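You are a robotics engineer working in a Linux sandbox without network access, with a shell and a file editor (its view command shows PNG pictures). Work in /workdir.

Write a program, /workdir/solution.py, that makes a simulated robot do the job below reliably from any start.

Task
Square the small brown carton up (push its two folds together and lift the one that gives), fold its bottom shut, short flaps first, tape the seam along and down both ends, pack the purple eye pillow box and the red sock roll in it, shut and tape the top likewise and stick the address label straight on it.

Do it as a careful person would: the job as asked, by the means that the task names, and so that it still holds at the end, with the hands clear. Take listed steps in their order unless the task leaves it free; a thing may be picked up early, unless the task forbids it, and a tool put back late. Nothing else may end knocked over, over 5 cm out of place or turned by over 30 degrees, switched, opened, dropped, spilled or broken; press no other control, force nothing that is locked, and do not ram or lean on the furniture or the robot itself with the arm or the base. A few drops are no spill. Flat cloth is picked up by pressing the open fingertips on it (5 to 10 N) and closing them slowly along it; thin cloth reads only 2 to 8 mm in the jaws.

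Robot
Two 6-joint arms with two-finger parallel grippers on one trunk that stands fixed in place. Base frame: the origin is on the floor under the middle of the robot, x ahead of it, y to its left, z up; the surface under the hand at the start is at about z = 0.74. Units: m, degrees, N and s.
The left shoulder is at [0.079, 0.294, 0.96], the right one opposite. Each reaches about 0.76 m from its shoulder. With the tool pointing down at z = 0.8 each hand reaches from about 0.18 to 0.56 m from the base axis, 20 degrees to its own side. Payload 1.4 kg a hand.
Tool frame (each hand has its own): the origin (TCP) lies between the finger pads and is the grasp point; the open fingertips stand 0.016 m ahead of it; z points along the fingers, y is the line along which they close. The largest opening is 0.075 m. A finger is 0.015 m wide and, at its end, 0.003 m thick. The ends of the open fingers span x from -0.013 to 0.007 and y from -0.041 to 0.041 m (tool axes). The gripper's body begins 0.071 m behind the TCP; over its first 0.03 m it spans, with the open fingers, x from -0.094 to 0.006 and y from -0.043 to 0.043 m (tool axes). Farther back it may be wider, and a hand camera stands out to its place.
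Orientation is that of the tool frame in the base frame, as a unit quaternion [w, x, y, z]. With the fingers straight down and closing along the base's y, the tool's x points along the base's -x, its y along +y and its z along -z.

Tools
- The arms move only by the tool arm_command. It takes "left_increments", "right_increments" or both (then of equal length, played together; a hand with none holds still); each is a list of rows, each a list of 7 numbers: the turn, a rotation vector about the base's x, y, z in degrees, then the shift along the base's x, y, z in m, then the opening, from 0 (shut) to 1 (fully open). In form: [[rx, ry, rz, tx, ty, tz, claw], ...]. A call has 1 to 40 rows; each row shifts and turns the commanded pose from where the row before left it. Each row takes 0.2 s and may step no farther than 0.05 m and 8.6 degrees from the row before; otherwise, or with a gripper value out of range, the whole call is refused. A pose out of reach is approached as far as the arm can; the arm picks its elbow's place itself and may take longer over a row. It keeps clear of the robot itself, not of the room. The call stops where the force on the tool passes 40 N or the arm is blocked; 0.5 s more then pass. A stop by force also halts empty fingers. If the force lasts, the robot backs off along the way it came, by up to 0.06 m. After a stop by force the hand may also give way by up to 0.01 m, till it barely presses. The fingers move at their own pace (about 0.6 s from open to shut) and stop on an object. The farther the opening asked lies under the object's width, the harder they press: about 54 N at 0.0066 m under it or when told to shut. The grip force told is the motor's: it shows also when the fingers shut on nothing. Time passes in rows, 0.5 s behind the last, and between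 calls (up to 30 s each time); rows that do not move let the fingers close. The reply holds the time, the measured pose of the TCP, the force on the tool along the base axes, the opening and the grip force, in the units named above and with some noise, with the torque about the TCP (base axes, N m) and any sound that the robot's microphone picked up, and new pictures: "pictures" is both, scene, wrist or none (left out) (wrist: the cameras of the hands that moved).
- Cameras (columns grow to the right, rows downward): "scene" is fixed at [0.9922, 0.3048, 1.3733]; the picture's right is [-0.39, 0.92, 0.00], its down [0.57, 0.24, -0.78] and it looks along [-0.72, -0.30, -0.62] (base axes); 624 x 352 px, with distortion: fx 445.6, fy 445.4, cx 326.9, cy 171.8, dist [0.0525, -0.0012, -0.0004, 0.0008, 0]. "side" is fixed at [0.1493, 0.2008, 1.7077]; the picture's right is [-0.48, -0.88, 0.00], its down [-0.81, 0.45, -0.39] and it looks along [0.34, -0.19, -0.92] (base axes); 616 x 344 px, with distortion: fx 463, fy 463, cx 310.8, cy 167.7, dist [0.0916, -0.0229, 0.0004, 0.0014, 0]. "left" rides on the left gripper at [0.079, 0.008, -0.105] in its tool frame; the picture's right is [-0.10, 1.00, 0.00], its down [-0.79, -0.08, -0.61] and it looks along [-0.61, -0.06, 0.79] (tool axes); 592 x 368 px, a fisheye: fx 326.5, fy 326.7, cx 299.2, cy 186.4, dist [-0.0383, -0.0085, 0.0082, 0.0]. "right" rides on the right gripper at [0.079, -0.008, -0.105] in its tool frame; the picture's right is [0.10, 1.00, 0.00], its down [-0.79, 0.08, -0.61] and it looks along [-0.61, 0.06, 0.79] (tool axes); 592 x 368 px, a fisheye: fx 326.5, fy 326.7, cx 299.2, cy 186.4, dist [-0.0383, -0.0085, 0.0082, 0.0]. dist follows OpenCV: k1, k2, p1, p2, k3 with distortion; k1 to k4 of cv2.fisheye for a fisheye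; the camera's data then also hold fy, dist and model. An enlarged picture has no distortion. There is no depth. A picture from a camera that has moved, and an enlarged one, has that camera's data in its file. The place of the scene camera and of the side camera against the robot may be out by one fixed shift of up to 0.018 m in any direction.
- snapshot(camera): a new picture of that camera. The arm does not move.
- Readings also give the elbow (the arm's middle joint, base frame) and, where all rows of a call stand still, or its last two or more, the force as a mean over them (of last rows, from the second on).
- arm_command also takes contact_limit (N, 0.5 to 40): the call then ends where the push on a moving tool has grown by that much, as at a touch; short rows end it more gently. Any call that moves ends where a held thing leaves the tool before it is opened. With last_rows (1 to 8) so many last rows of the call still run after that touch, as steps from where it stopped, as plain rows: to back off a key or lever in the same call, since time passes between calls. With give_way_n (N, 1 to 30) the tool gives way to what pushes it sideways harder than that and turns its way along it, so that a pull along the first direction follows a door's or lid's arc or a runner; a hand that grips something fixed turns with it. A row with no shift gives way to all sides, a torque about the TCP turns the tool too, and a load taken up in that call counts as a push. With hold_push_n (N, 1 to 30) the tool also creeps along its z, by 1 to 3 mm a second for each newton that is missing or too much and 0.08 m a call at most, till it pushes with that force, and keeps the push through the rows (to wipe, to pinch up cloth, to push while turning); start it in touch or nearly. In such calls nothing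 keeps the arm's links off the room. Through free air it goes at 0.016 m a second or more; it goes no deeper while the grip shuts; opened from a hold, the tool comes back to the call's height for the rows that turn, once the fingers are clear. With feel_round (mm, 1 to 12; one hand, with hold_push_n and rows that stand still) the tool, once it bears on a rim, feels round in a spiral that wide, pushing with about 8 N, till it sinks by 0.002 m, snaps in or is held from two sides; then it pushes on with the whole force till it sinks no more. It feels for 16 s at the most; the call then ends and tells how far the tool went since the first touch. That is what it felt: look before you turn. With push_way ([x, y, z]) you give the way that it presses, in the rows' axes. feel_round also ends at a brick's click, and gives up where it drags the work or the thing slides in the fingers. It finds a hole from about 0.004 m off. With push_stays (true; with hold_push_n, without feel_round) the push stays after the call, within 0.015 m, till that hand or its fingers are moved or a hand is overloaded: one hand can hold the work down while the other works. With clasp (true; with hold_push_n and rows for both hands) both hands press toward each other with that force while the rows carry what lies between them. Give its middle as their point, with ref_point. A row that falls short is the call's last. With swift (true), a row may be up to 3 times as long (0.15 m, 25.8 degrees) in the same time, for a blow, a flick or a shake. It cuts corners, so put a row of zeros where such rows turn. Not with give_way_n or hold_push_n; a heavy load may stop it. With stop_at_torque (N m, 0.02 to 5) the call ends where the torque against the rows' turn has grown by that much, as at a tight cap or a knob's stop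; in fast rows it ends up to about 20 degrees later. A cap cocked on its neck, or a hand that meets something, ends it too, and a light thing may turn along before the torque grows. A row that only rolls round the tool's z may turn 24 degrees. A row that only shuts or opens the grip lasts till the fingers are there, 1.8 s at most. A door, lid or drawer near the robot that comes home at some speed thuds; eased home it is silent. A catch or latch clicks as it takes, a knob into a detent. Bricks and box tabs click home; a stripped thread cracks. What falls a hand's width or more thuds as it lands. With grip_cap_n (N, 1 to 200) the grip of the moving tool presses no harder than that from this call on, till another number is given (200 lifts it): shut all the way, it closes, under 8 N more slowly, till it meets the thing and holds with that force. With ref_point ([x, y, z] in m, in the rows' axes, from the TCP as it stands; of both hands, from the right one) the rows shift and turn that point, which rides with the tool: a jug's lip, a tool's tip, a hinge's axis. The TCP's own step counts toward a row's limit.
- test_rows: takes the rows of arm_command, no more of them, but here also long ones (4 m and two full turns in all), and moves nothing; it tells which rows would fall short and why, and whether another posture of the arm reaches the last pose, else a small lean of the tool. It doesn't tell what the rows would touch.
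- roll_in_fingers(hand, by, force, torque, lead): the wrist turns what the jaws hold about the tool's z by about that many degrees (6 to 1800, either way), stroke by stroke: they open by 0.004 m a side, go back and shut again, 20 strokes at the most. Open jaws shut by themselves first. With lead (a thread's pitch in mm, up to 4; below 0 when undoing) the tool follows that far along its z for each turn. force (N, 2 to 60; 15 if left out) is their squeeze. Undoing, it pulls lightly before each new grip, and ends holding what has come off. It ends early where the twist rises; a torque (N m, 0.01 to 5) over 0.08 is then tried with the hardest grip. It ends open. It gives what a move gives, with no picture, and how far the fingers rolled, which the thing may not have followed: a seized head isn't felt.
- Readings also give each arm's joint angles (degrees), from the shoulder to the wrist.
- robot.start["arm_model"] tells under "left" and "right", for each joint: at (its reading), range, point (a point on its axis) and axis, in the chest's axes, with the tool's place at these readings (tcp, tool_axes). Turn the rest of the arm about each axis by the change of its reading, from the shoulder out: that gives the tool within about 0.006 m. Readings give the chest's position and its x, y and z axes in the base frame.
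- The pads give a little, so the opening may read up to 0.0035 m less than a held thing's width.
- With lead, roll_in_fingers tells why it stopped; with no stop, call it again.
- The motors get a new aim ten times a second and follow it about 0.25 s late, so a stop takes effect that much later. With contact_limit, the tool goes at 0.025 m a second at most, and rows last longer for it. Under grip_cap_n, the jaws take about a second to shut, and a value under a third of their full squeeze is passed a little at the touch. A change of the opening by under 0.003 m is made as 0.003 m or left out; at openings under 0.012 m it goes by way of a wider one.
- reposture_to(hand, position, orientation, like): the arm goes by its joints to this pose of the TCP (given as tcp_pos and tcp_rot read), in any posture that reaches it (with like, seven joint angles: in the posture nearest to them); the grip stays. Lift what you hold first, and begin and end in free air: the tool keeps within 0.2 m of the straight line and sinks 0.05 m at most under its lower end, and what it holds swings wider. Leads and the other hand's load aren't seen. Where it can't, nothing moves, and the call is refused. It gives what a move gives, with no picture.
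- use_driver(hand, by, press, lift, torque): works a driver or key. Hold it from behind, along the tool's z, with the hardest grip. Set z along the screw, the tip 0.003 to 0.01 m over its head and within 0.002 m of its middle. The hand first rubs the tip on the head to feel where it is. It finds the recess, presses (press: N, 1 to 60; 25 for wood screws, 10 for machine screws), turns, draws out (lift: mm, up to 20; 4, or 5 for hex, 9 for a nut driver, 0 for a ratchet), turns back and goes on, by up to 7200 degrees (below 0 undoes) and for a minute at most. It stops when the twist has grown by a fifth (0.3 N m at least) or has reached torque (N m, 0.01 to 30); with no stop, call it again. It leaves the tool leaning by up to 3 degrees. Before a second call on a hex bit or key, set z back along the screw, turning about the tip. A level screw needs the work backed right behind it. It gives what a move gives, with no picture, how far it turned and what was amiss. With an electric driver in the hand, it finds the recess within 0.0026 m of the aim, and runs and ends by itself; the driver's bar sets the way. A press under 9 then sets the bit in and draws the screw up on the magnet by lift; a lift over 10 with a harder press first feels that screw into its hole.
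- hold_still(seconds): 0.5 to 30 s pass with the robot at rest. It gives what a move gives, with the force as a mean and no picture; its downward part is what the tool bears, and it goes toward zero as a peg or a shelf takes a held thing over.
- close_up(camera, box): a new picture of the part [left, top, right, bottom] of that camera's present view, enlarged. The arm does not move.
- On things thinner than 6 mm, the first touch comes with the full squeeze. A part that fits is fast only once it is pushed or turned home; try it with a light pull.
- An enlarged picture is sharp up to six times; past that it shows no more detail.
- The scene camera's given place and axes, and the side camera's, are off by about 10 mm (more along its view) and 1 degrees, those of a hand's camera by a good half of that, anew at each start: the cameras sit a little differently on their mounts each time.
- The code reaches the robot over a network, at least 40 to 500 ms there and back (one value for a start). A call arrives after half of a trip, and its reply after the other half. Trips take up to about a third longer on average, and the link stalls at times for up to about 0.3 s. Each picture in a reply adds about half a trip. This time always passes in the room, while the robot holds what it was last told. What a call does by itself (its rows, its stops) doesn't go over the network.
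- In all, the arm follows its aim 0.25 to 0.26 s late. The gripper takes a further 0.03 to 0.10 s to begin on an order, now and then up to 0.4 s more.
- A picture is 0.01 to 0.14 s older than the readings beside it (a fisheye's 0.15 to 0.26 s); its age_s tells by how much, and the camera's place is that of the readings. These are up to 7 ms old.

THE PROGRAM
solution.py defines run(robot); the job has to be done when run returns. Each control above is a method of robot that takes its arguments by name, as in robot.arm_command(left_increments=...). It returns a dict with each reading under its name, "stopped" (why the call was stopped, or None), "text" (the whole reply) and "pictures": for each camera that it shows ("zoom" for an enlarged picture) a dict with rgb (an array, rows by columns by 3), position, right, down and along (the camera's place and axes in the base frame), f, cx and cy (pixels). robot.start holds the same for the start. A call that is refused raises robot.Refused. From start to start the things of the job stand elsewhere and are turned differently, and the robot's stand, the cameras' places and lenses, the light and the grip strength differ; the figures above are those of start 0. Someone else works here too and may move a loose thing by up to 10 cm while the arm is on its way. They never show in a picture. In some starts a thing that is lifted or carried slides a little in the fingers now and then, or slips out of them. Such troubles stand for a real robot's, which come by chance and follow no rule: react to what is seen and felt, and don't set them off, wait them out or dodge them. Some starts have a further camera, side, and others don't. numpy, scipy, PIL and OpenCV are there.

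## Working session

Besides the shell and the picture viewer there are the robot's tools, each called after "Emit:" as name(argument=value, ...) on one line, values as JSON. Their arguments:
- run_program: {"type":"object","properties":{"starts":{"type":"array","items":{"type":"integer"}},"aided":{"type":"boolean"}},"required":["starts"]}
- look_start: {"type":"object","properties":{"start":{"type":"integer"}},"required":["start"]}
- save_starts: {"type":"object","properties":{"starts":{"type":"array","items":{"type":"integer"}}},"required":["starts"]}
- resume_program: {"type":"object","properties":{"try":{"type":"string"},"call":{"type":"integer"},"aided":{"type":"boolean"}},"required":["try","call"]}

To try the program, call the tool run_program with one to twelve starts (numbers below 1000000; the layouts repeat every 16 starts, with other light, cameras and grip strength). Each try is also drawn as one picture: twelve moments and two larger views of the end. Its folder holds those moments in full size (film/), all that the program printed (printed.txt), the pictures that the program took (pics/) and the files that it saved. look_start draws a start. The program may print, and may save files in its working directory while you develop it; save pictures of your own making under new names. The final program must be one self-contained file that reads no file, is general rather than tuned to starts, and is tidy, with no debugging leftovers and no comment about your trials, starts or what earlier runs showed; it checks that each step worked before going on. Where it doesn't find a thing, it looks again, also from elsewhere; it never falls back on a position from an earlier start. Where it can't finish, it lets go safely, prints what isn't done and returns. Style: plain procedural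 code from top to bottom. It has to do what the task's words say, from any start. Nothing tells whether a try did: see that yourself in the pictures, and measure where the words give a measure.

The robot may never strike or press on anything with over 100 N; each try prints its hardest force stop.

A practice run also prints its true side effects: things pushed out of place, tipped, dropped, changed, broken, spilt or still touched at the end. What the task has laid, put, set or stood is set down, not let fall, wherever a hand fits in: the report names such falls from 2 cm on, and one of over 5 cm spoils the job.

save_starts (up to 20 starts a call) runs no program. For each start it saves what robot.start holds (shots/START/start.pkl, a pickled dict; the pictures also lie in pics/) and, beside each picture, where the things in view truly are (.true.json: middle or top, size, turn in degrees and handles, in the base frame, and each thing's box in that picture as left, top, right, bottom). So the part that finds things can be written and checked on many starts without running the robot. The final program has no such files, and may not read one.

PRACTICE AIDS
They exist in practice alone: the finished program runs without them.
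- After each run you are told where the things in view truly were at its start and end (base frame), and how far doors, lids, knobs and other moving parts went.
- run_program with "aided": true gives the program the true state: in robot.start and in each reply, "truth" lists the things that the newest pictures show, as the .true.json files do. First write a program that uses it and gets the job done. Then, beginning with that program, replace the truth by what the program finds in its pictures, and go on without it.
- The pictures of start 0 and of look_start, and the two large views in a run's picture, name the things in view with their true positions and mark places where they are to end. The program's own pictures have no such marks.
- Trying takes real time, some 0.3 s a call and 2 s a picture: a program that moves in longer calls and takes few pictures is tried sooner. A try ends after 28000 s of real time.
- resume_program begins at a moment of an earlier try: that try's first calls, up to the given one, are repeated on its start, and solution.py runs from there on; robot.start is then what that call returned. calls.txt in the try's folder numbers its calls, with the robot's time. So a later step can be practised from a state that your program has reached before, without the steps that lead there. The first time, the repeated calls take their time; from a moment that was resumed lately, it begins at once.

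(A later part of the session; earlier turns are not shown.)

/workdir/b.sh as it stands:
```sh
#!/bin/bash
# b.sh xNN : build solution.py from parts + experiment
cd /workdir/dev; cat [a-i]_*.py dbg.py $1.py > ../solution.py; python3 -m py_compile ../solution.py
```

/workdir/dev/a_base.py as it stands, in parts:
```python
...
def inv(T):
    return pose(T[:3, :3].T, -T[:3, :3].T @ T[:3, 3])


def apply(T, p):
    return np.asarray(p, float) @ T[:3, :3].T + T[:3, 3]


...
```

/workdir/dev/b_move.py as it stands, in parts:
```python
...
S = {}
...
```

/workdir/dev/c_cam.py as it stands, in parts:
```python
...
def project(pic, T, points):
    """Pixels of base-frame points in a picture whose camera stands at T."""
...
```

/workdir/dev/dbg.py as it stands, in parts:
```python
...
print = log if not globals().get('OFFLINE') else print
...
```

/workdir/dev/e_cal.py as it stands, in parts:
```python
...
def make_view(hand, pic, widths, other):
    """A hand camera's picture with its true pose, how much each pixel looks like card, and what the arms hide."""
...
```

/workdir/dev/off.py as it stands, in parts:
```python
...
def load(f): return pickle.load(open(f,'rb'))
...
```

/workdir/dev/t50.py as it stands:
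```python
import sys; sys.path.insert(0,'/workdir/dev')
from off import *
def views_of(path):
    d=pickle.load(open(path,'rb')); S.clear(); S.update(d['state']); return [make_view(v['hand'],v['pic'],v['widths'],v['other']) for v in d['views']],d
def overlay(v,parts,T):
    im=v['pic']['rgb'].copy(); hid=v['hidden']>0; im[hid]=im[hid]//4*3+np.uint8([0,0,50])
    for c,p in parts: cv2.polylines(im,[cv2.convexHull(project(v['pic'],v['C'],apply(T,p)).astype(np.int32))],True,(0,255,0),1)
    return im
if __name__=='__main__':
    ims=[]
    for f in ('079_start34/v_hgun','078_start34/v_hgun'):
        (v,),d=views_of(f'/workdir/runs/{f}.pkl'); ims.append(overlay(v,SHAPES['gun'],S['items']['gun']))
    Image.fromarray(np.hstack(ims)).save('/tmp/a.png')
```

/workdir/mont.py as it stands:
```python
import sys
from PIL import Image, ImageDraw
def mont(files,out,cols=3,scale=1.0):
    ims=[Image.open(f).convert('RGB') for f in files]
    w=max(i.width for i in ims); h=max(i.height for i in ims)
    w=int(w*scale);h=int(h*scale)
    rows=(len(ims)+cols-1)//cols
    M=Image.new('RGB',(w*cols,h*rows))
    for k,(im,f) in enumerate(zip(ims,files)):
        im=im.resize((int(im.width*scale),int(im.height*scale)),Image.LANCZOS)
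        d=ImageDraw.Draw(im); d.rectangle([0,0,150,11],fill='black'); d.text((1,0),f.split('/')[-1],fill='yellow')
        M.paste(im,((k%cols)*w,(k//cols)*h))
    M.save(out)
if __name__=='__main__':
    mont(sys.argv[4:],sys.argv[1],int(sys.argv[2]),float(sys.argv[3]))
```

```bash
cd /workdir; cat dev/dbg.py | sed -n 1,140p; ls runs/115_start96/pics | sed -n 1,400p | tr '\n' ' ' | cut -c1-3000; grep -n "" runs/115_start96/calls.txt | sed -n 690,715p | cut -c1-200
```

```text
# ---- development helpers
import pickle, time
from PIL import Image
np.set_printoptions(precision=4, suppress=True, linewidth=200)
def shot(name, cam, box=None):
    r = S['robot'].snapshot(camera=cam) if box is None else S['robot'].close_up(camera=cam, box=[int(b) for b in box])
    p = dict(list(r['pictures'].values())[0])
    Image.fromarray(p['rgb']).save(f'z_{name}.png')
    S['truth'] = r.get('truth')
    pickle.dump(dict(pic=p, reply={k: v for k, v in S['reply'].items() if k != 'pictures'}, truth=r.get('truth')), open(f'z_{name}.pkl', 'wb'))
    return p
def cam0(cam):
    if 'cams' not in S: S['cams'] = {}
    if cam not in S['cams']:
        S['cams'][cam] = S['robot'].start.get('pictures', {}).get(cam) or S['robot'].snapshot(camera=cam)['pictures'][cam]
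    return S['cams'][cam]
def zoom(name, cam, centre, half):
    p = cam0(cam); T = camera_pose(p)
    c = project(p, T, np.array(centre, float)); h = half * p['f'] / np.linalg.norm(np.array(centre) - T[:3, 3])
    H, W = p['rgb'].shape[:2]
    return shot(name, cam, [max(0, c[0] - h), max(0, c[1] - h), min(W, c[0] + h), min(H, c[1] + h)])
def truth(name):
    for t in S.get('truth') or []:
        if t['name'].endswith(name): return t
def angles():
    out = []
    for t in S.get('truth') or []:
        n = t['name'].replace('small brown carton', 'C')
        if 'now' in t: out.append(''.join(w[0] for w in n.split()[1:]) + '=%.0f' % t['now'])
        elif n == 'C': out.insert(0, 'C %s yaw %s tilt %s' % (t['centre'], t['yaw'], t['tilt']))
    return ' '.join(out[:1] + sorted(out[1:]))
def say(tag, *hands):
    r = S['reply']
    for h in hands:
        M, G = tool(h), S['goal'][h]
        print(tag, h[0], 't', r['time'], 'p', M[:3, 3], 'err', ((M[:3, 3] - G[:3, 3]) * 1000).round(1), round(gap(M, G)[1], 1), 'F', r[h + '_wrist_force'], 'w', r[h + '_grip_width'], 'm %.0f' % joints(h, M)[1], (r['stopped'] or '')[:90])
def log(*a):
    with open('log.txt', 'a') as f: f.write(' '.join(str(x) for x in a) + '\n')
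print = log if not globals().get('OFFLINE') else print

def true_place():
    S['truth'] = S['robot'].start['truth']
    b = truth('back wall'); c = truth('back top flap')['centre']; a = truth('left wall')['centre']
    d = np.array(a) - b['centre']; yaw = math.degrees(math.atan2(d[1], d[0])) - 90
    m = np.array(b['centre']) + unit(d * (1, 1, 0)) * 0.075
    return vec(m[0], m[1], yaw)
def save_state(name='state'):
    pickle.dump({k: v for k, v in S.items() if k not in ('robot', 'views', 'cams')} | {'reply': {k: v for k, v in S['reply'].items() if k != 'pictures'}}, open(name + '.pkl', 'wb'))

def load_state(robot, path):
    S.clear(); S.update(pickle.load(open('/workdir/runs/' + path + '.pkl', 'rb'))); S['robot'] = Seen(robot)
    if 'left_tcp_pos' in robot.start: S['reply'] = robot.start
    S.setdefault('push', {h: (TIP, np.zeros(3)) for h in SIGN}); S.setdefault('weight', {h: (TIP, np.zeros(3)) for h in SIGN})
    S.setdefault('heard',[]); S.setdefault('looking',set()); S.setdefault('astray',set()); S.setdefault('held', {h: None for h in SIGN})
    if 'drag' not in S:
        S['drag'] = {}; S['lead'] = {}; S['told'] = {}; take_stock(SIGN)
def draw_fit(v, slabs, C=None, inner=True, name=None):
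    C = v['C'] if C is None else C
    im = v['pic']['rgb'].copy(); hid = v['hidden'] > 0; im[hid] = im[hid] // 4 * 3 + np.uint8([0, 0, 50])
    e = find_edges(v, C, slabs, 3, inner)
    if e:
        for f, n, o, w in zip(e['found'], e['normal'], e['offset'], e['weight']):
            u = f - n * o; cv2.circle(im, (int(round(u[0])), int(round(u[1]))), 1, (0, 255, 0) if w > 0 and abs(o) < 1.8 else (255, 0, 0), -1)
    if name: Image.fromarray(im).save(f'z_{name}.png')
    return im
def keep_view(name, hand):
    v = look(hand); Image.fromarray(v['pic']['rgb']).save(f'z_{name}.png')
    pickle.dump(dict(pic=dict(v['pic']), C=v['C'], T=v['T'], q=v['q'], hand=hand), open(f'z_{name}.pkl', 'wb')); return v
def keep_zoom(name, hand, centre, half, aspect=0.65):
    p = cam0(hand); C = tool(hand) @ mount(hand, S['errors'][hand]); c = project(p, C, np.array(centre, float)); h = half * p['f'] / np.linalg.norm(centre - C[:3, 3])
    box = [int(x) for x in (max(0, c[0] - h), max(0, c[1] - h * aspect), min(591, c[0] + h), min(367, c[1] + h * aspect))]
    z = dict(list(S['robot'].close_up(camera=hand, box=box)['pictures'].values())[0]); Image.fromarray(z['rgb']).save(f'z_{name}.png')
    N = tool(hand) ; told = read_pose(S['reply'], hand) @ mount(hand, np.zeros(18))
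    pickle.dump(dict(pic=z, C=C @ inv(told) @ camera_pose(z), T=N, hand=hand), open(f'z_{name}.pkl', 'wb'))
ROLLER_=vec(0.141,-0.0495,0)
NAMES=['front','left','back','right']
def true_carton(tr=None, quiet=True):
    """(T, skew, flaps) from the truth of the scene and side cameras."""
    if tr is None:
        tr = []
        for cam in ('scene', 'side'):
            try: tr += S['robot'].snapshot(camera=cam).get('truth') or []
            except Exception: pass
        S['truth'] = list({t['name']: t for t in tr}.values())
    d = {t['name'].replace('small brown carton ', ''): t for t in tr}
    old = S.get('carton') or dict(T=np.eye(4), skew=90, flaps=np.zeros(8))
    skew = d['left wall']['now'] if 'left wall' in d else 180 - d['back wall']['now'] if 'back wall' in d else old['skew']
    flaps = np.array(old['flaps'], float); A, B = [], []
    names = [f'{n} {e} flap' for e in ('bottom', 'top') for n in NAMES]
    for k, n in enumerate(names):
        if n in d: flaps[k] = d[n]['now']
    sl = carton_slabs(np.eye(4), skew, flaps)
    for k, n in enumerate(names):
        if n in d:
            T, h = sl[4 + k]; A += [apply(T, (0, 0, -h[2])), T[:3, 3]]; B += [d[n]['pivot'], d[n]['centre']]
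    for k, n in ((0, 'small brown carton'), (1, 'left wall'), (2, 'back wall'), (3, 'right wall')):
        if n in d: A.append(sl[k][0][:3, 3]); B.append(d[n]['centre'])
    A, B = np.array(A), np.array(B); u, _, v = np.linalg.svd((B - B.mean(0)).T @ (A - A.mean(0)))
    R = u @ np.diag([1, 1, np.linalg.det(u @ v)]) @ v; T = pose(R, B.mean(0) - R @ A.mean(0))
    if not quiet: print('fit', np.abs(apply(T, A) - B).max().round(4), len(A))
    return dict(T=T, skew=skew, flaps=flaps)
def tell(tag):
    c = true_carton(); T = c['T']
    print(tag, 't', S['reply']['time'], 'at', T[:3, 3].round(3), 'x', T[:3, 0].round(2), 'z', T[:3, 2].round(2), 'skew', round(c['skew'], 1), c['flaps'].round(0)); return c
def true_things():
    for t in S['truth']:
        for key, name in (('tape gun', 'gun'), ('sock roll', 'sock'), ('pillow box', 'box'), ('feeder', 'feeder')):
            if t['name'].endswith(key):
                S['things'][name] = [(pose(turn(EZ, t['yaw']), t['centre']), np.array(t['size']) / 2)]
        if t['name'].endswith('address label') and t['centre'][2] < 0.82:
            S['things']['label'] = [(pose(turn(EZ, t['yaw']), t['centre']), vec(0.038, 0.057, 0.002))]
        if t['name'].endswith('leaflet'):
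            S['things']['leaflet'] = [(pose(turn(EZ, t['yaw'] + 90) @ turn(EY, 20), vec(*t['centre']) + (-0.035, 0, 0)), vec(0.012, 0.21, 0.145))]
class Spy:
    def __init__(s, robot): s.r = robot; s.start = robot.start; s.Refused = getattr(robot, 'Refused', None); s.n = 0
    def __getattr__(s, k):
        f = getattr(s.r, k)
        def g(**a):
            out = f(**a); s.n += 1
            odd = [l for l in out['text'].split('\n') if l.strip() and not l.startswith(('time:', 'left_', 'right_', 'chest ', 'left joints', 'right joints', 'stops so far'))]
            odd = [l for l in odd if not re.match(r'heard: rip\W*$', l.strip())]
            if odd and k not in ('snapshot', 'close_up'): print('  !', s.n, out.get('time'), ' | '.join(odd)[:300])
            return out
        return g
def rel(tag):
    c=tell(tag); T=c['T']
    for h in SIGN:
        M=inv(T)@tool(h); w=S['reply'][h+'_grip_width']/2
        print('    ',h[0],(apply(M,[(0.007,-w,0.015),(0.007,w,0.015)])*1000).round(0).astype(int).tolist(),'err',((tool(h)[:3,3]-S['goal'][h][:3,3])*1000).round(0),round(gap(tool(h),S['goal'][h])[1],1),'F',S['reply'][h+'_wrist_force'])
def know_carton():
    note_carton(**tell('see')); true_things()
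def rel2(tag):
    c=true_carton(); T=c['T']; s=f"{tag} z {T[2,3]:.3f} pitch {math.degrees(math.asin(-T[2,2])):.0f} yaw {math.degrees(math.asin(-T[0,0])):.0f} roll {math.degrees(math.asin(T[2,0])):.0f} sk {c['skew']:.0f}"
    for h in SIGN:
        M=inv(T)@tool(h); w=S['reply'][h+'_grip_width']/2
        s+=f" {h[0]} {(apply(M,[(0.007,-w,0.015),(0.007,w,0.015)])*1000).round(0).astype(int).ravel()} ln{math.degrees(math.acos(abs(M[0,2]))):.0f} e{((tool(h)[:3,3]-S['goal'][h][:3,3])*1000).round(0).astype(int)} F{np.round(S['reply'][h+'_wrist_force']).astype(int)}"
    print(s); return T
def dev_leaflet(): S['things']['leaflet']=[(pose(turn(EY,20),(S['mat'][0]+0.245,S['mat'][1],0.87)),vec(0.012,0.3,0.145))]; S['things'].pop('clutter',None)
000_left.json 000_left.png 000_right.json 000_right.png 000_scene.json 000_scene.png 000_side.json 000_side.png 003_left.json 003_left.png 004_right.json 004_right.png 009_left.json 009_left.png 011_left.json 011_left.png 013_left.json 013_left.png 016_left.json 016_left.png 019_left.json 019_left.png 021_left.json 021_left.png 024_left.json 024_left.png 028_right.json 028_right.png 030_right.json 030_right.png 033_right.json 033_right.png 036_right.json 036_right.png 039_right.json 039_right.png 041_right.json 041_right.png 044_right.json 044_right.png 047_left.json 047_left.png 049_left.json 049_left.png 052_right.json 052_right.png 054_right.json 054_right.png 057_right.json 057_right.png 059_right.json 059_right.png 061_right.json 061_right.png 064_right.json 064_right.png 075_left.json 075_left.png 078_right.json 078_right.png 098_left.json 098_left.png 1001_left.json 1001_left.png 1006_left.json 1006_left.png 1008_left.json 1008_left.png 100_right.json 100_right.png 1015_left.json 1015_left.png 1018_left.json 1018_left.png 1023_left.json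 1023_left.png 1025_left.json 1025_left.png 1032_left.json 1032_left.png 1035_left.json 1035_left.png 1041_left.json 1041_left.png 1043_left.json 1043_left.png 1050_left.json 1050_left.png 1053_left.json 1053_left.png 1058_left.json 1058_left.png 1060_left.json 1060_left.png 1067_left.json 1067_left.png 1073_right.json 1073_right.png 1075_right.json 1075_right.png 1079_right.json 1079_right.png 1081_right.json 1081_right.png 1084_right.json 1084_right.png 1089_right.json 1089_right.png 1091_right.json 1091_right.png 1094_right.json 1094_right.png 1099_right.json 1099_right.png 1101_right.json 1101_right.png 1103_right.json 1103_right.png 1113_right.json 1113_right.png 124_scene.json 124_scene.png 125_side.json 125_side.png 131_left.json 131_left.png 133_right.json 133_right.png 154_scene.json 154_scene.png 155_side.json 155_side.png 160_left.json 160_left.png 163_right.json 163_right.png 174_left.json 174_left.png 177_right.json 177_right.png 179_left.json 179_left.png 181_right.json 181_right.png 210_left.json 210_left.png 212_right.json 212_right.png 251_left.json 251_left.png 254_right.json 254_right.png 256_left.json 256_left.png 258_right.json 258_right.png 274_right.json 274_right.png 277_right.json 277_right.png 279_right.json 279_right.png 284_right.json 284_right.png 291_right.json 291_right.png 342_scene.json 342_scene.png 343_side.json 343_side.png 361_left.json 361_left.png 363_right.json 363_right.png 365_right.json 365_right.png 385_left.json 385_left.png 387_right.json 387_right.png 407_left.json 407_left.png 409_right.json 409_right.png 421_left.json 421_left.png 423_right.json 423_right.png 425_left.json 425_left.png 427_right.json 427_right.png 430_left.json 430_left.png 433_left.json 433_left.png 435_left.json 435_left.png 439_left.json 439_left.png 444_left.json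 444_left.png 458_left.json 458_left.png 460_left.json 460_left.png 462_right.json 462_right.png 465_right.json 465_right.png 467
690:690 1167.9 s arm_command
691:691 1171.9 s arm_command
692:692 1172.8 s arm_command
693:693 1173.0 s snapshot
694:694 1177.9 s arm_command
695:695 1178.1 s snapshot
696:696 1182.2 s arm_command
697:697 1182.4 s snapshot
698:698 1184.0 s arm_command
699:699 1185.1 s arm_command
700:700 1185.3 s snapshot
701:701 1189.1 s arm_command
702:702 1189.3 s snapshot
703:703 1191.3 s arm_command
704:704 1194.3 s arm_command
705:705 1195.4 s arm_command
706:706 1195.6 s snapshot
707:707 1200.8 s arm_command
708:708 1201.9 s arm_command
709:709 1203.0 s arm_command
710:710 1203.9 s arm_command
711:711 1204.1 s snapshot
712:712 1205.9 s arm_command
713:713 1206.2 s snapshot
714:714 1207.3 s arm_command
715:715 1208.2 s arm_command
```

```bash
cd /workdir; ls runs/115_start96/pics | grep -E "^7[0-4].*png" | tr '\n' ' '; python3 mont.py /tmp/m.png 3 0.9 runs/115_start96/pics/{706,711,713,720}_left.png runs/115_start96/film/$(ls runs/115_start96/film | tail -1); sed -n 712,725p runs/115_start96/calls.txt; cat x55.py dev/x55.py 2>/dev/null; cat r.sh dev/x50.py; sed -n 140,226p dev/dbg.py | cut -c1-260
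```

```text
728_scene.png 729_side.png 748_left.png 712 1205.9 s arm_command
713 1206.2 s snapshot
714 1207.3 s arm_command
715 1208.2 s arm_command
716 1209.2 s arm_command
717 1210.5 s arm_command
718 1212.6 s arm_command
719 1217.9 s arm_command
720 1218.1 s snapshot
721 1222.6 s arm_command
722 1223.7 s arm_command
723 1224.0 s snapshot
724 1229.2 s arm_command
725 1230.3 s arm_command
RUN=None
@guarded
def run(robot):
    load_state(robot,RUN+'/'+STATE); F=seam()
    print({k:v for k,v in robot.start.items() if 'right' in k})
    zoom('a','scene',apply(F,(0.12,0,0.0)),0.07); shot('r','right'); shot('l','left')
    try: zoom('b','side',apply(F,(0.12,0,0.0)),0.08)
    except Exception as e: print(e)
    print(truth('tape gun'))
#!/bin/bash
# r.sh xNN run state : build with RUN/N0 set from the log of that run; prints the call to resume from
cd /workdir; n=$(grep "^== $3 " runs/$2/log.txt | tail -1 | awk '{print $NF}'); ./b.sh $1; echo "RUN='$2'; N0=$n; STATE='$3'" >> solution.py; echo "resume $2 $n"
TAGS='ready clear stood shut1 tape1 turned box sock shut2 tape2 label back'.split()
RUN=None; LAST='back'; STOP=7; FROM=None
_run,_begin=run,begin
def staged(tag,step):
    def f():
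        stage(tag,step)
        if tag in ('tape1','tape2','label','sock'):
            Image.fromarray(np.hstack([v['pic']['rgb'] for v in S['views']]+([S['far']] if 'tape' in tag else []))).save(f'z_{tag}.png')
    return f
def begin(robot):
    if RUN:
        load_state(robot,RUN+'/'+STATE); S['n0']=N0; S['nt']=0; S.setdefault('home',S['items']['gun'])
        if STATE.startswith('trouble'): let_go()
    else: _begin(Seen(robot))
@guarded
def run(robot):
    first=TAGS.index(FROM) if FROM else TAGS.index(dict(long='shut1').get(STATE,STATE))+1 if RUN else 0
    STEPS[:]=[(what,staged(tag,step)) for tag,(what,step) in list(zip(TAGS,STEPS))[first:TAGS.index(LAST)+1]]
    _run(robot)
def dev_leaflet(): S['things']['leaflet']=[(pose(turn(EY,20),(S['mat'][0]+0.245,S['mat'][1],0.87)),vec(0.012,0.3,0.145))]; S['things'].pop('clutter',None)
def trace(stage, aims):
    if S.get('quiet'): return
    c_=true_carton(); print(np.round(stage,3),c_['T'][:3,3].round(3),round(c_['skew']),c_['flaps'].round(0),[(S['lead'][h].round(0).astype(int).tolist(),((tool(h)[:3,3]-aims[h][0][:3,3])*1000).round(0).astype(int).tolist()) for h in aims])
    if S.get('film'): zoom(S['film'],'scene',c_['T'][:3,3]+(0,0,0.08),0.14); S['film']+=1
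def trace_gun(F,H,st):
    if S.get('quiet'): return
    G=inv(F)@tool('right')@inv(H); r=apply(G,ROLLER); T=S['carton']['T']; c=true_carton(); c['T']=gauge()@c['T']; t=truth('tape gun'); A=F[:3,:3]
    print(np.round(st,3),'roller',(r*1000).round(0),'g',round(math.degrees(math.atan2(-G[0,0],-G[2,0]))),'F',(np.array(S['reply']['right_wrist_force'])@A).round(0),'C',((c['T'][:3,3]-T[:3,3])@A*1000).round(0),c['flaps'][4*upper_end():][:4].round(0),'slip',t an
def true_gun():
    true_carton(); t=truth('tape gun') or dict(yaw=60,centre=(0.479,-0.463,0.769)); note_gun(pose(turn(EZ,t['yaw']),t['centre']))
def peek(h,target,eye,name=None):
    best=[]
    for roll in range(0,360,20):
        z=unit(target-eye); C=pose(turn(z,roll)@aim(z,EZ+0.01*EX)@turn(EX,-14),eye); T=C@inv(mount(h,S['errors'][h])); q,m=joints(h,T)
        if m>5: best.append((min(m/20,clearance(h,q)/0.03),roll,T))
    b=max(best); travel(h,b[2],1.0); shot(name or h,h)
def lab(tag,D):
    c=true_carton(); t=truth('address label')
    print(tag,t and ((apply(inv(D),t['centre'])*1000).round(),round((t['yaw']+90-math.degrees(math.atan2(D[1,0],D[0,0]))+180)%360-180,1),t['tilt'],t['foot_top_z']),[(apply(inv(D),apply(tool(h),(0,0,0.016)))*1000).round().tolist() for h in SIGN],'C',((c['T']-S[
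def dump_views(name, views, **more):
    pickle.dump(dict(views=[dict(hand=v['hand'],pic=dict(v['pic']),widths=v['widths'],other=v['other']) for v in views],state={k: v for k, v in S.items() if k not in ('robot','views','cams','reply','snaps','fresh')},**more),open(f'v_{name}.pkl','wb'))
class Seen(Spy):
    def __getattr__(s,k):
        f=Spy.__getattr__(s,k)
        def g(**a):
            out=f(**a)
            for t in out.get('truth') or []: S.setdefault('known',{})[t['name']]=t
            if k=='snapshot': S['snaps']=S.get('snaps',[])[-1:]+[out.get('truth') or []]; S['fresh']={t['name']:t for l in S['snaps'] for t in l}
            return out
        return g

def known(name):
    for k,t in S.get('known',{}).items():
        if k.endswith(name): return t
def yaw_of(T): return math.degrees(math.atan2(T[1,0],T[0,0]))
def gauge(): return S.get('gauge',np.eye(4))
def set_gauge(a):
    if not known('back wall'): return
    b = known('back wall'); d = np.array(known('left wall')['centre']) - b['centre']; m = np.array(b['centre']) + unit(d * (1, 1, 0)) * 0.075
    S['gauge']=pose(turn(EZ,a[2]),(a[0],a[1],0))@inv(pose(turn(EZ,math.degrees(math.atan2(d[1], d[0])) - 90),(m[0],m[1],0)))
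    print('place',np.round(a,3),'gauge',(np.array(a[:2])-m[:2]).round(3),round(yaw_of(S['gauge']),1),'mat',S['mat'])
def tell_item(name):
    t=known(dict(gun='tape gun',sock='sock roll',box='pillow box',label='address label')[name]); T=S['items'][name]; s=f'{name} {T[:2,3].round(3)} {yaw_of(T):.0f} {S["why"]}'
    if t:
        E=inv(gauge()@pose(turn(EZ,t['yaw']+90*(name!='gun')),t['centre']))@T; s+=f" off {(E[:3,3]*1000).round().astype(int)} {(yaw_of(E)+90)%180-90:.1f} tilt {t['tilt']}"
    print(s)
def tell_carton(views, share, target):
    c=S['carton']; s=f"see t {S['reply']['time']:.0f} mid {middle().round(3)} hd {heading(c['T']):.1f} sk {c['skew']:.1f} sh {share:.2f} {c['flaps'][4*upper_end():][:4].astype(int)}"; true=None
    if S.get('fresh'):
        try:
            true=true_carton(list(S['fresh'].values())); E=gauge()@true['T']
            s+=f" | off {((middle()-np.mean([b[0][:3,3] for b in carton_slabs(E,true['skew'],true['flaps'])[:4]],0))*1000).round().astype(int)} {gap(c['T'],E)[1]:.1f} sk {true['skew']:.0f} {true['flaps'][4*upper_end():][:4].round().astype(int)}"
        except Exception as e: s+=' no truth'
    S['seen']=S.get('seen',0)+1; print(S['seen'],s); dump_views('c%02d'%S['seen'],views,true=true)

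import traceback
def stage(name, f):
    t=time.time(); f(); print('==',name,'t',round(S['reply']['time']),'real',round(time.time()-t),'call',S['robot'].n+S.get('n0',0)); save_state(name)
def guarded(f):
    def run(robot):
        try: f(robot)
        except Trouble as e: print('TROUBLE',e,[(x.name,x.lineno) for x in traceback.extract_tb(e.__traceback__)][2:]); save_state('trouble')
        except Exception as e: print('CRASH',repr(e),[(x.name,x.line) for x in traceback.extract_tb(e.__traceback__)][-2:])
    return run

def folds(tag):
    c=true_carton(); T=gauge()@c['T']; a=math.radians(c['skew']); lf=apply(T,(0.11,-0.075,0)); rf=apply(T,(-0.11-0.15*math.cos(a),-0.075+0.15*math.sin(a),0)); A=np.array([T[:3,0]*(1,1,0),EZ])
    print(tag,'sk',round(c['skew']),'lift',round(math.degrees(math.asin(-T[2,0]))),'lf',(lf*1000).round().astype(int)[1:],'L',(A@(tip('left')-lf)*1000).round().astype(int),'R',(A@(tip('right')-rf)*1000).round().astype(int),[(A@S['reply'][h+'_wrist_force']).rou
def trace_pack(h,T):
    if not globals().get('TRACE'): return
    F=seam(); c=true_carton(); E=gauge()@c['T']; M=tool(h); name,K=S['held'][h]; t=truth(dict(sock='sock roll',box='pillow box')[name])
    print('  aim',(apply(inv(F),T[:3,3])*1000).round(),'z',(F[:3,:3].T@T[:3,2]).round(2),'x',(F[:3,:3].T@T[:3,0]).round(2),'err',((M-T)[:3,3]@F[:3,:3]*1000).round(),round(gap(M,T)[1],1),'m',round(joints(h,T)[1]),'C',((E-S['carton']['T'])[:3,3]@F[:3,:3]*1000).r
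    S['k']=S.get('k',0)+1
    if S['k']>2: zoom('d%d'%S['k'],'scene',F[:3,3]+(0,0,0.08),0.17)
def tell_shift(name,view,G,x):
    S['nh']=S.get('nh',0)+1; dump_views('h%02d%s'%(S['nh'],name),[view],G=G,item=name)
    t=[t for t in (S.get('snaps') or [[]])[-1] if t['name'].endswith(dict(gun='tape gun',sock='sock roll',box='pillow box',label='address label')[name])]
    print('   shift',S['nh'],name,(x*1000).round(),S['why'],t and (apply(inv(G)@gauge(),t[0]['centre'])*1000).round())
def tell_trouble(e):
    print('RETRY t',round(S['reply']['time']),'call',S['robot'].n+S.get('n0',0),e,[x.name for x in traceback.extract_tb(e.__traceback__)][3:])
    S['nt']=S.get('nt',0)+1; save_state('trouble%d'%S['nt']); print('== trouble%d'%S['nt'],S['robot'].n+S.get('n0',0))
    if globals().get('STOP') and S['nt']>=STOP: raise KeyError('stop')
def trace_fold(st,hands):
    if not globals().get('TRACE'): return
    F=seam(); A=F[:3,:3]; T0=S['carton']['T']; c=true_carton(); E=gauge()@c['T']; Fn=E@inv(T0)@F
    print(st,'C',((Fn-F)[:3,3]@A*1000).round().astype(int),round(heading(E),1),c['flaps'][4*upper_end():][:4].round().astype(int),'' if upper_end() else c['flaps'][4::2].round().astype(int),round(math.degrees(math.asin(Fn[2,1]))),*[f"{h[0]} {(apply(inv(Fn)@tooTraceback (most recent call last):
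  File "/workdir/mont.py", line 15, in <module>
    mont(sys.argv[4:],sys.argv[1],int(sys.argv[2]),float(sys.argv[3]))
    ~~~~^^^^^^^^^^^^^^^^^^^^^^^^^^^^^^^^^^^^^^^^^^^^^^^^^^^^^^^^^^^^^^
  File "/workdir/mont.py", line 4, in mont
    ims=[Image.open(f).convert('RGB') for f in files]
         ~~~~~~~~~~^^^
    fp = builtins.open(filename, "rb")
FileNotFoundError: [Errno 2] No such file or directory: 'runs/115_start96/pics/706_left.png'
```

View /tmp/m.png

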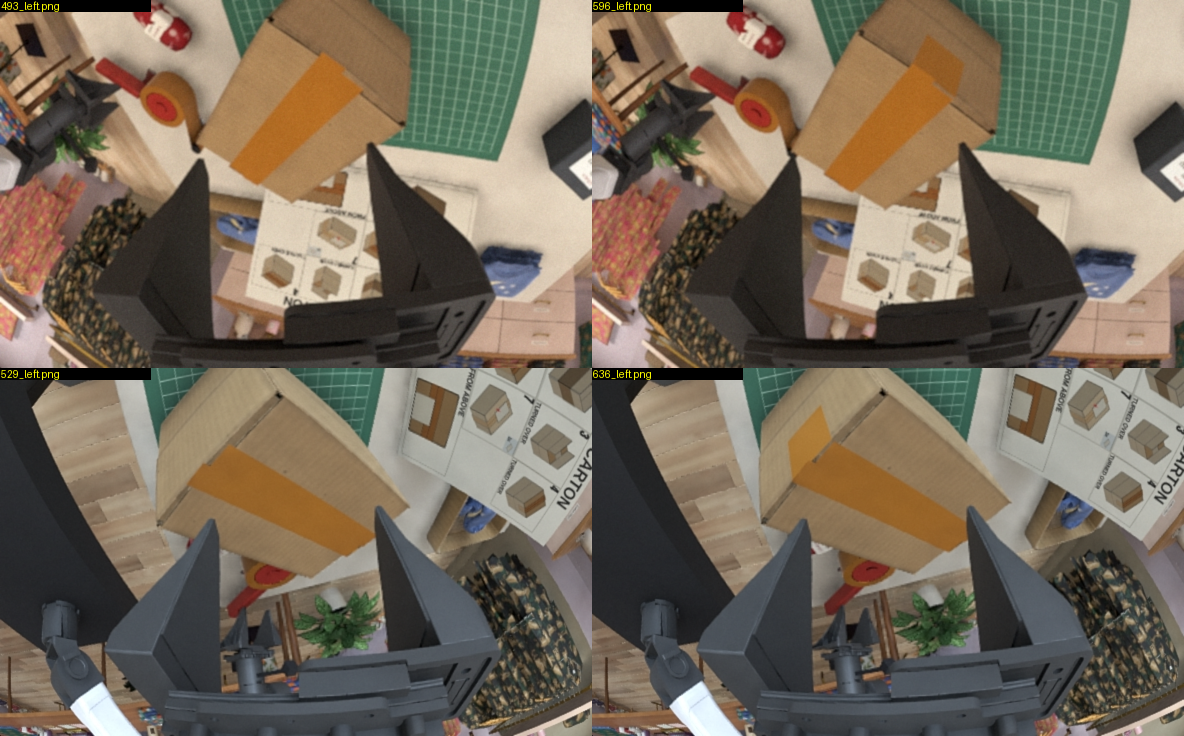

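```bash
cd /workdir; ls runs/115_start96/pics | grep png | sort -n | tail -90 | head -60 | tr '\n' ' '; grep -c snapshot runs/115_start96/calls.txt; ls runs/115_start96/pics | grep -c png; tail -3 runs/115_start96/calls.txt; ls runs/115_start96/v_h*label*
```

```text
677_right.png 728_scene.png 729_side.png 748_left.png 750_right.png 752_right.png 755_left.png 757_right.png 761_left.png 767_left.png 769_left.png 776_left.png 779_left.png 784_left.png 786_left.png 793_left.png 796_left.png 801_left.png 803_left.png 811_left.png 814_left.png 819_left.png 821_left.png 828_left.png 835_left.png 837_right.png 841_left.png 847_left.png 849_left.png 856_left.png 859_left.png 864_left.png 866_left.png 873_left.png 876_left.png 881_left.png 883_left.png 891_left.png 894_left.png 899_left.png 901_left.png 908_left.png 915_left.png 917_right.png 921_left.png 926_left.png 928_left.png 935_left.png 939_left.png 944_left.png 946_left.png 953_left.png 956_left.png 961_left.png 963_left.png 970_left.png 973_left.png 978_left.png 980_left.png 988_left.png 190
194
1051 1761.0 s arm_command
1052 1762.1 s arm_command
1053 1763.7 s arm_command
runs/115_start96/v_h17label.pkl
runs/115_start96/v_h18label.pkl
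runs/115_start96/v_h19label.pkl
runs/115_start96/v_h20label.pkl
runs/115_start96/v_h21label.pkl
runs/115_start96/v_h22label.pkl
runs/115_start96/v_h23label.pkl
runs/115_start96/v_h24label.pkl
runs/115_start96/v_h25label.pkl
runs/115_start96/v_h26label.pkl
runs/115_start96/v_h27label.pkl
runs/115_start96/v_h28label.pkl
runs/115_start96/v_h29label.pkl
runs/115_start96/v_h30label.pkl
runs/115_start96/v_h31label.pkl
runs/115_start96/v_h32label.pkl
runs/115_start96/v_h33label.pkl
runs/115_start96/v_h34label.pkl
runs/115_start96/v_h35label.pkl
runs/115_start96/v_h36label.pkl
runs/115_start96/v_h37label.pkl
runs/115_start96/v_h38label.pkl
runs/115_start96/v_h39label.pkl
runs/115_start96/v_h40label.pkl
runs/115_start96/v_h41label.pkl
runs/115_start96/v_h42label.pkl
runs/115_start96/v_h43label.pkl
runs/115_start96/v_h44label.pkl
runs/115_start96/v_h45label.pkl
runs/115_start96/v_h46label.pkl
runs/115_start96/v_h47label.pkl
runs/115_start96/v_h48label.pkl
```

```bash
cd /workdir; P=runs/115_start96/pics; python3 mont.py /tmp/m.png 3 0.85 $P/{761,767,769,776}_left.png $P/729_side.png $P/728_scene.png && echo ok; cat runs/115_start96/pics/769_left.json | head -c 600; grep -E "err|calib|gauge" runs/115_start96/log.txt | head -5 | cut -c1-300; cat runs/115_start96/printed.txt | tail -30 | cut -c1-250
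```

```text
ok
{"position": [0.3847, 0.1943, 0.9079], "right": [-0.4934, 0.1573, -0.8555], "down": [-0.5025, 0.7514, 0.4279], "along": [0.71, 0.6409, -0.2916], "f": 326.5, "cx": 299.2, "cy": 186.4, "fy": 326.7, "dist": [-0.0383, -0.0085, 0.0082, 0.0], "model": "fisheye", "age_s": 0.247}place [ 0.44  -0.062 -0.288] gauge [-0.    -0.002] -0.3 mat [ 0.444 -0.06 ]
```

View /tmp/m.png

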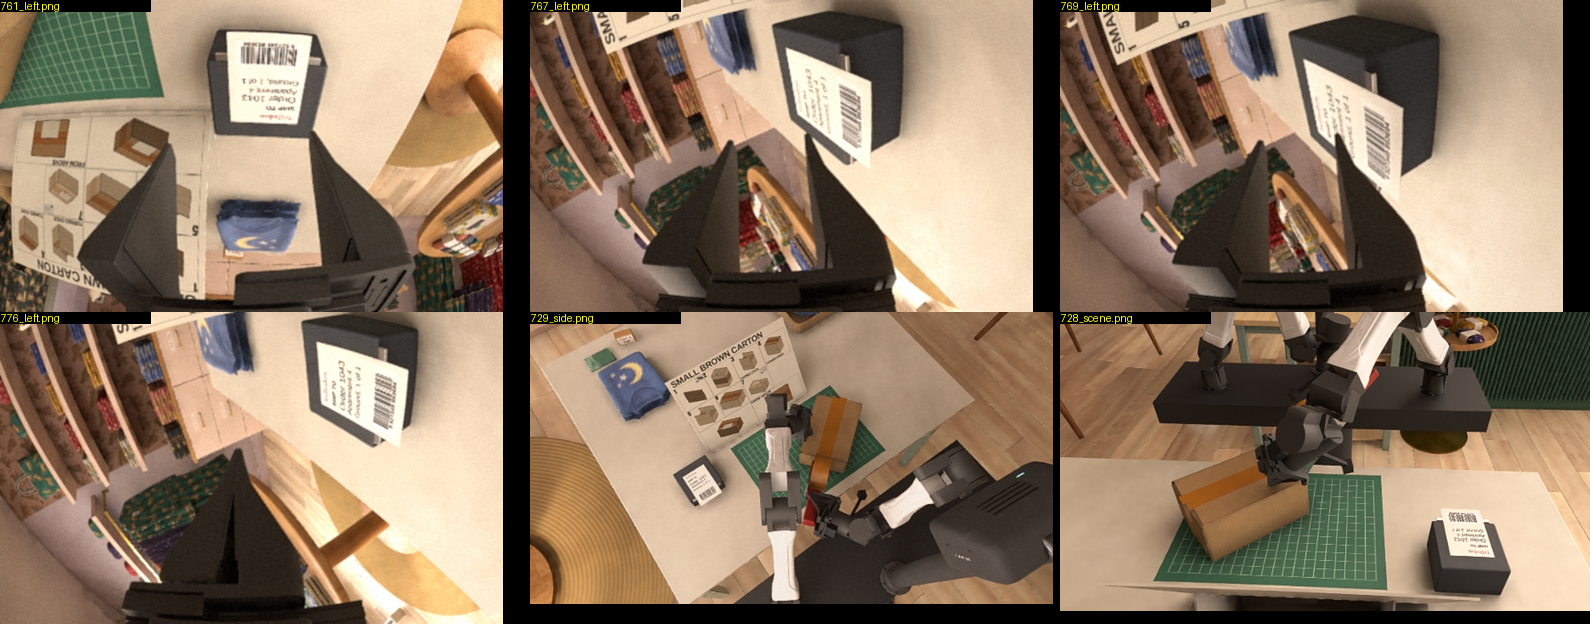

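```bash
cd /workdir; ./b.sh x50; cat t60.py dev/t60.py 2>/dev/null; cat > /tmp/o1.py <<'E'
from t60 import *
import sys
ims=[]
for run,k in (('115_start96',17),('115_start96',18),('115_start100',None)):
    import glob
    fs=[f'/workdir/runs/{run}/v_h{k}label.pkl'] if k else sorted(glob.glob(f'/workdir/runs/{run}/v_h*label.pkl'))
    for f in fs:
        d=pickle.load(open(f,'rb')); S.clear(); S.update(d['state']); w=d['views'][0]; v=make_view(w['hand'],w['pic'],w['widths'],w['other']); G=d['G']
        im=cv2.resize(v['pic']['rgb'],None,fx=2,fy=2,interpolation=cv2.INTER_CUBIC)
        def poly(P,c):
            u=project(v['pic'],v['C'],P)*2
            cv2.polylines(im,[u.astype(np.int32)],True,c,1)
        poly(apply(G,[(-.057,-.038,0),(.057,-.038,0),(.057,.038,0),(-.057,.038,0)]),(255,0,0))
        wd=w['widths']['left']/2
        tips=apply(v['T'],[(0.005,-wd,0.0145),(0.005,wd,0.0145)])
        for u in project(v['pic'],v['C'],tips)*2: cv2.circle(im,tuple(u.astype(int)),4,(0,255,0),1)
        print(f[-30:],'tips in label frame',(apply(inv(G),tips)*1000).round(1).tolist(),'goal',(apply(inv(G)@S['goal']['left'],[(0.005,-wd,0.0145),(0.005,wd,0.0145)])*1000).round(1).tolist(),wd*2, S['errors']['left'].round(1), v['q'].round(0), S['lead']['left'].round(1))
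        ims.append(im[:560,300:1000])
Image.fromarray(np.vstack([np.hstack(ims[:2]),np.hstack(ims[2:4])])).save('/tmp/m.png')
E
cd dev; PYTHONPATH=.:.. python3 /tmp/o1.py
```

```text
from t50 import *
def state(p): S.clear(); S.update(pickle.load(open('/workdir/runs/'+p+'.pkl','rb')))
if __name__=='__main__':
    for p in ('093_start52/ready','093_start48/ready','093_start55/ready'):
        state(p); print(p,S['mat'],{k:(T[:2,3].round(3),round(yaw_of(T))) for k,T in S['items'].items()},S['things']['clutter'][0][0][0,3]-0.15,S['places'])Traceback (most recent call last):
  File "/tmp/o1.py", line 1, in <module>
    from t60 import *
  File "/workdir/dev/t60.py", line 1, in <module>
    from t50 import *
  File "/workdir/dev/t50.py", line 2, in <module>
    from off import *
  File "/workdir/dev/off.py", line 3, in <module>
    for _f in sorted(glob.glob('/workdir/dev/[a-i]_*.py'))+['/workdir/dev/dbg.py']: exec(compile(open(_f).read(),_f,'exec'))
                                                                                    ~~~~^^^^^^^^^^^^^^^^^^^^^^^^^^^^^^^^^^^^
  File "/workdir/dev/a_base.py", line 5, in <module>
    import cv2
ModuleNotFoundError: No module named 'cv2'
```

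View /tmp/m.png

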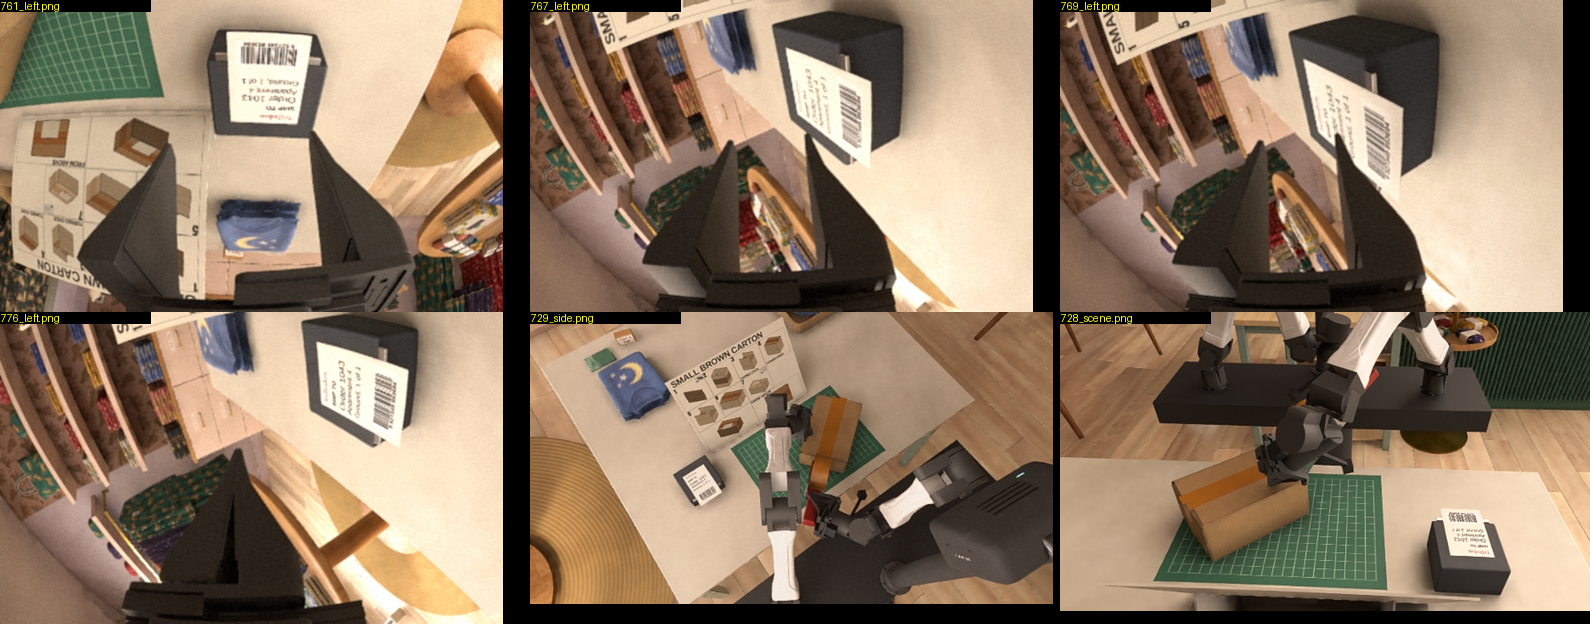

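```bash
cd /workdir; cat > py.sh <<'E'
#!/bin/bash
# py.sh script : run with dev/ on the path
rm -f /tmp/m.png; cd /workdir/dev; PYTHONPATH=/workdir/dev:$PYTHONPATH python3 "$@"
E
chmod +x py.sh; ./py.sh /tmp/o1.py
```

```text
uns/115_start96/v_h17label.pkl tips in label frame [[-51.6, -34.1, 90.8], [-68.9, -30.9, 57.3]] goal [[-66.2, -5.0, 39.3], [-87.8, -5.0, 8.3]] 0.0378 [ 0.4  0.7 -0.  -1.1  0.4 -0.8  0.3 -1.2 -0.  -5.6 -0.4 -5.4  0.7  0.  -0.2  8.2 -1.1 -6.9] [ -3.   4. 156. -41.  90.  85.] [ -6.    6.    2.5 -14.  -14.   -7. ]
uns/115_start96/v_h18label.pkl tips in label frame [[-23.3, -33.5, 65.4], [-41.0, -30.2, 32.2]] goal [[-33.4, -5.0, 16.3], [-55.1, -5.0, -14.6]] 0.0378 [ 0.4  0.7 -0.  -1.1  0.4 -0.8  0.3 -1.2 -0.  -5.6 -0.4 -5.4  0.7  0.  -0.2  8.2 -1.1 -6.9] [ -3.  16. 150. -47.  90.  85.] [ -6.    6.    2.5 -14.  -14.   -7. ]
ns/115_start100/v_h15label.pkl tips in label frame [[-64.6, -4.1, 39.8], [-86.5, -4.3, 8.8]] goal [[-66.1, -5.0, 39.4], [-87.9, -5.0, 8.2]] 0.038 [ 0.7 -0.   0.3 -3.2  0.6  1.2  0.4 -0.4 -0.1 -4.8  2.1 -0.9 -0.4  0.1  0.1 -1.5 -6.3  2.9] [-11.  16. 153. -39.  82.  84.] [0. 0. 0. 0. 0. 0.]
ns/115_start100/v_h16label.pkl tips in label frame [[-33.4, -4.7, 16.3], [-55.4, -5.0, -14.7]] goal [[-33.3, -5.0, 16.4], [-55.1, -5.0, -14.7]] 0.038 [ 0.7 -0.   0.3 -3.2  0.6  1.2  0.4 -0.4 -0.1 -4.8  2.1 -0.9 -0.4  0.1  0.1 -1.5 -6.3  2.9] [ -9.  26. 146. -43.  83.  85.] [0. 0. 0. 0. 0. 0.]
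```

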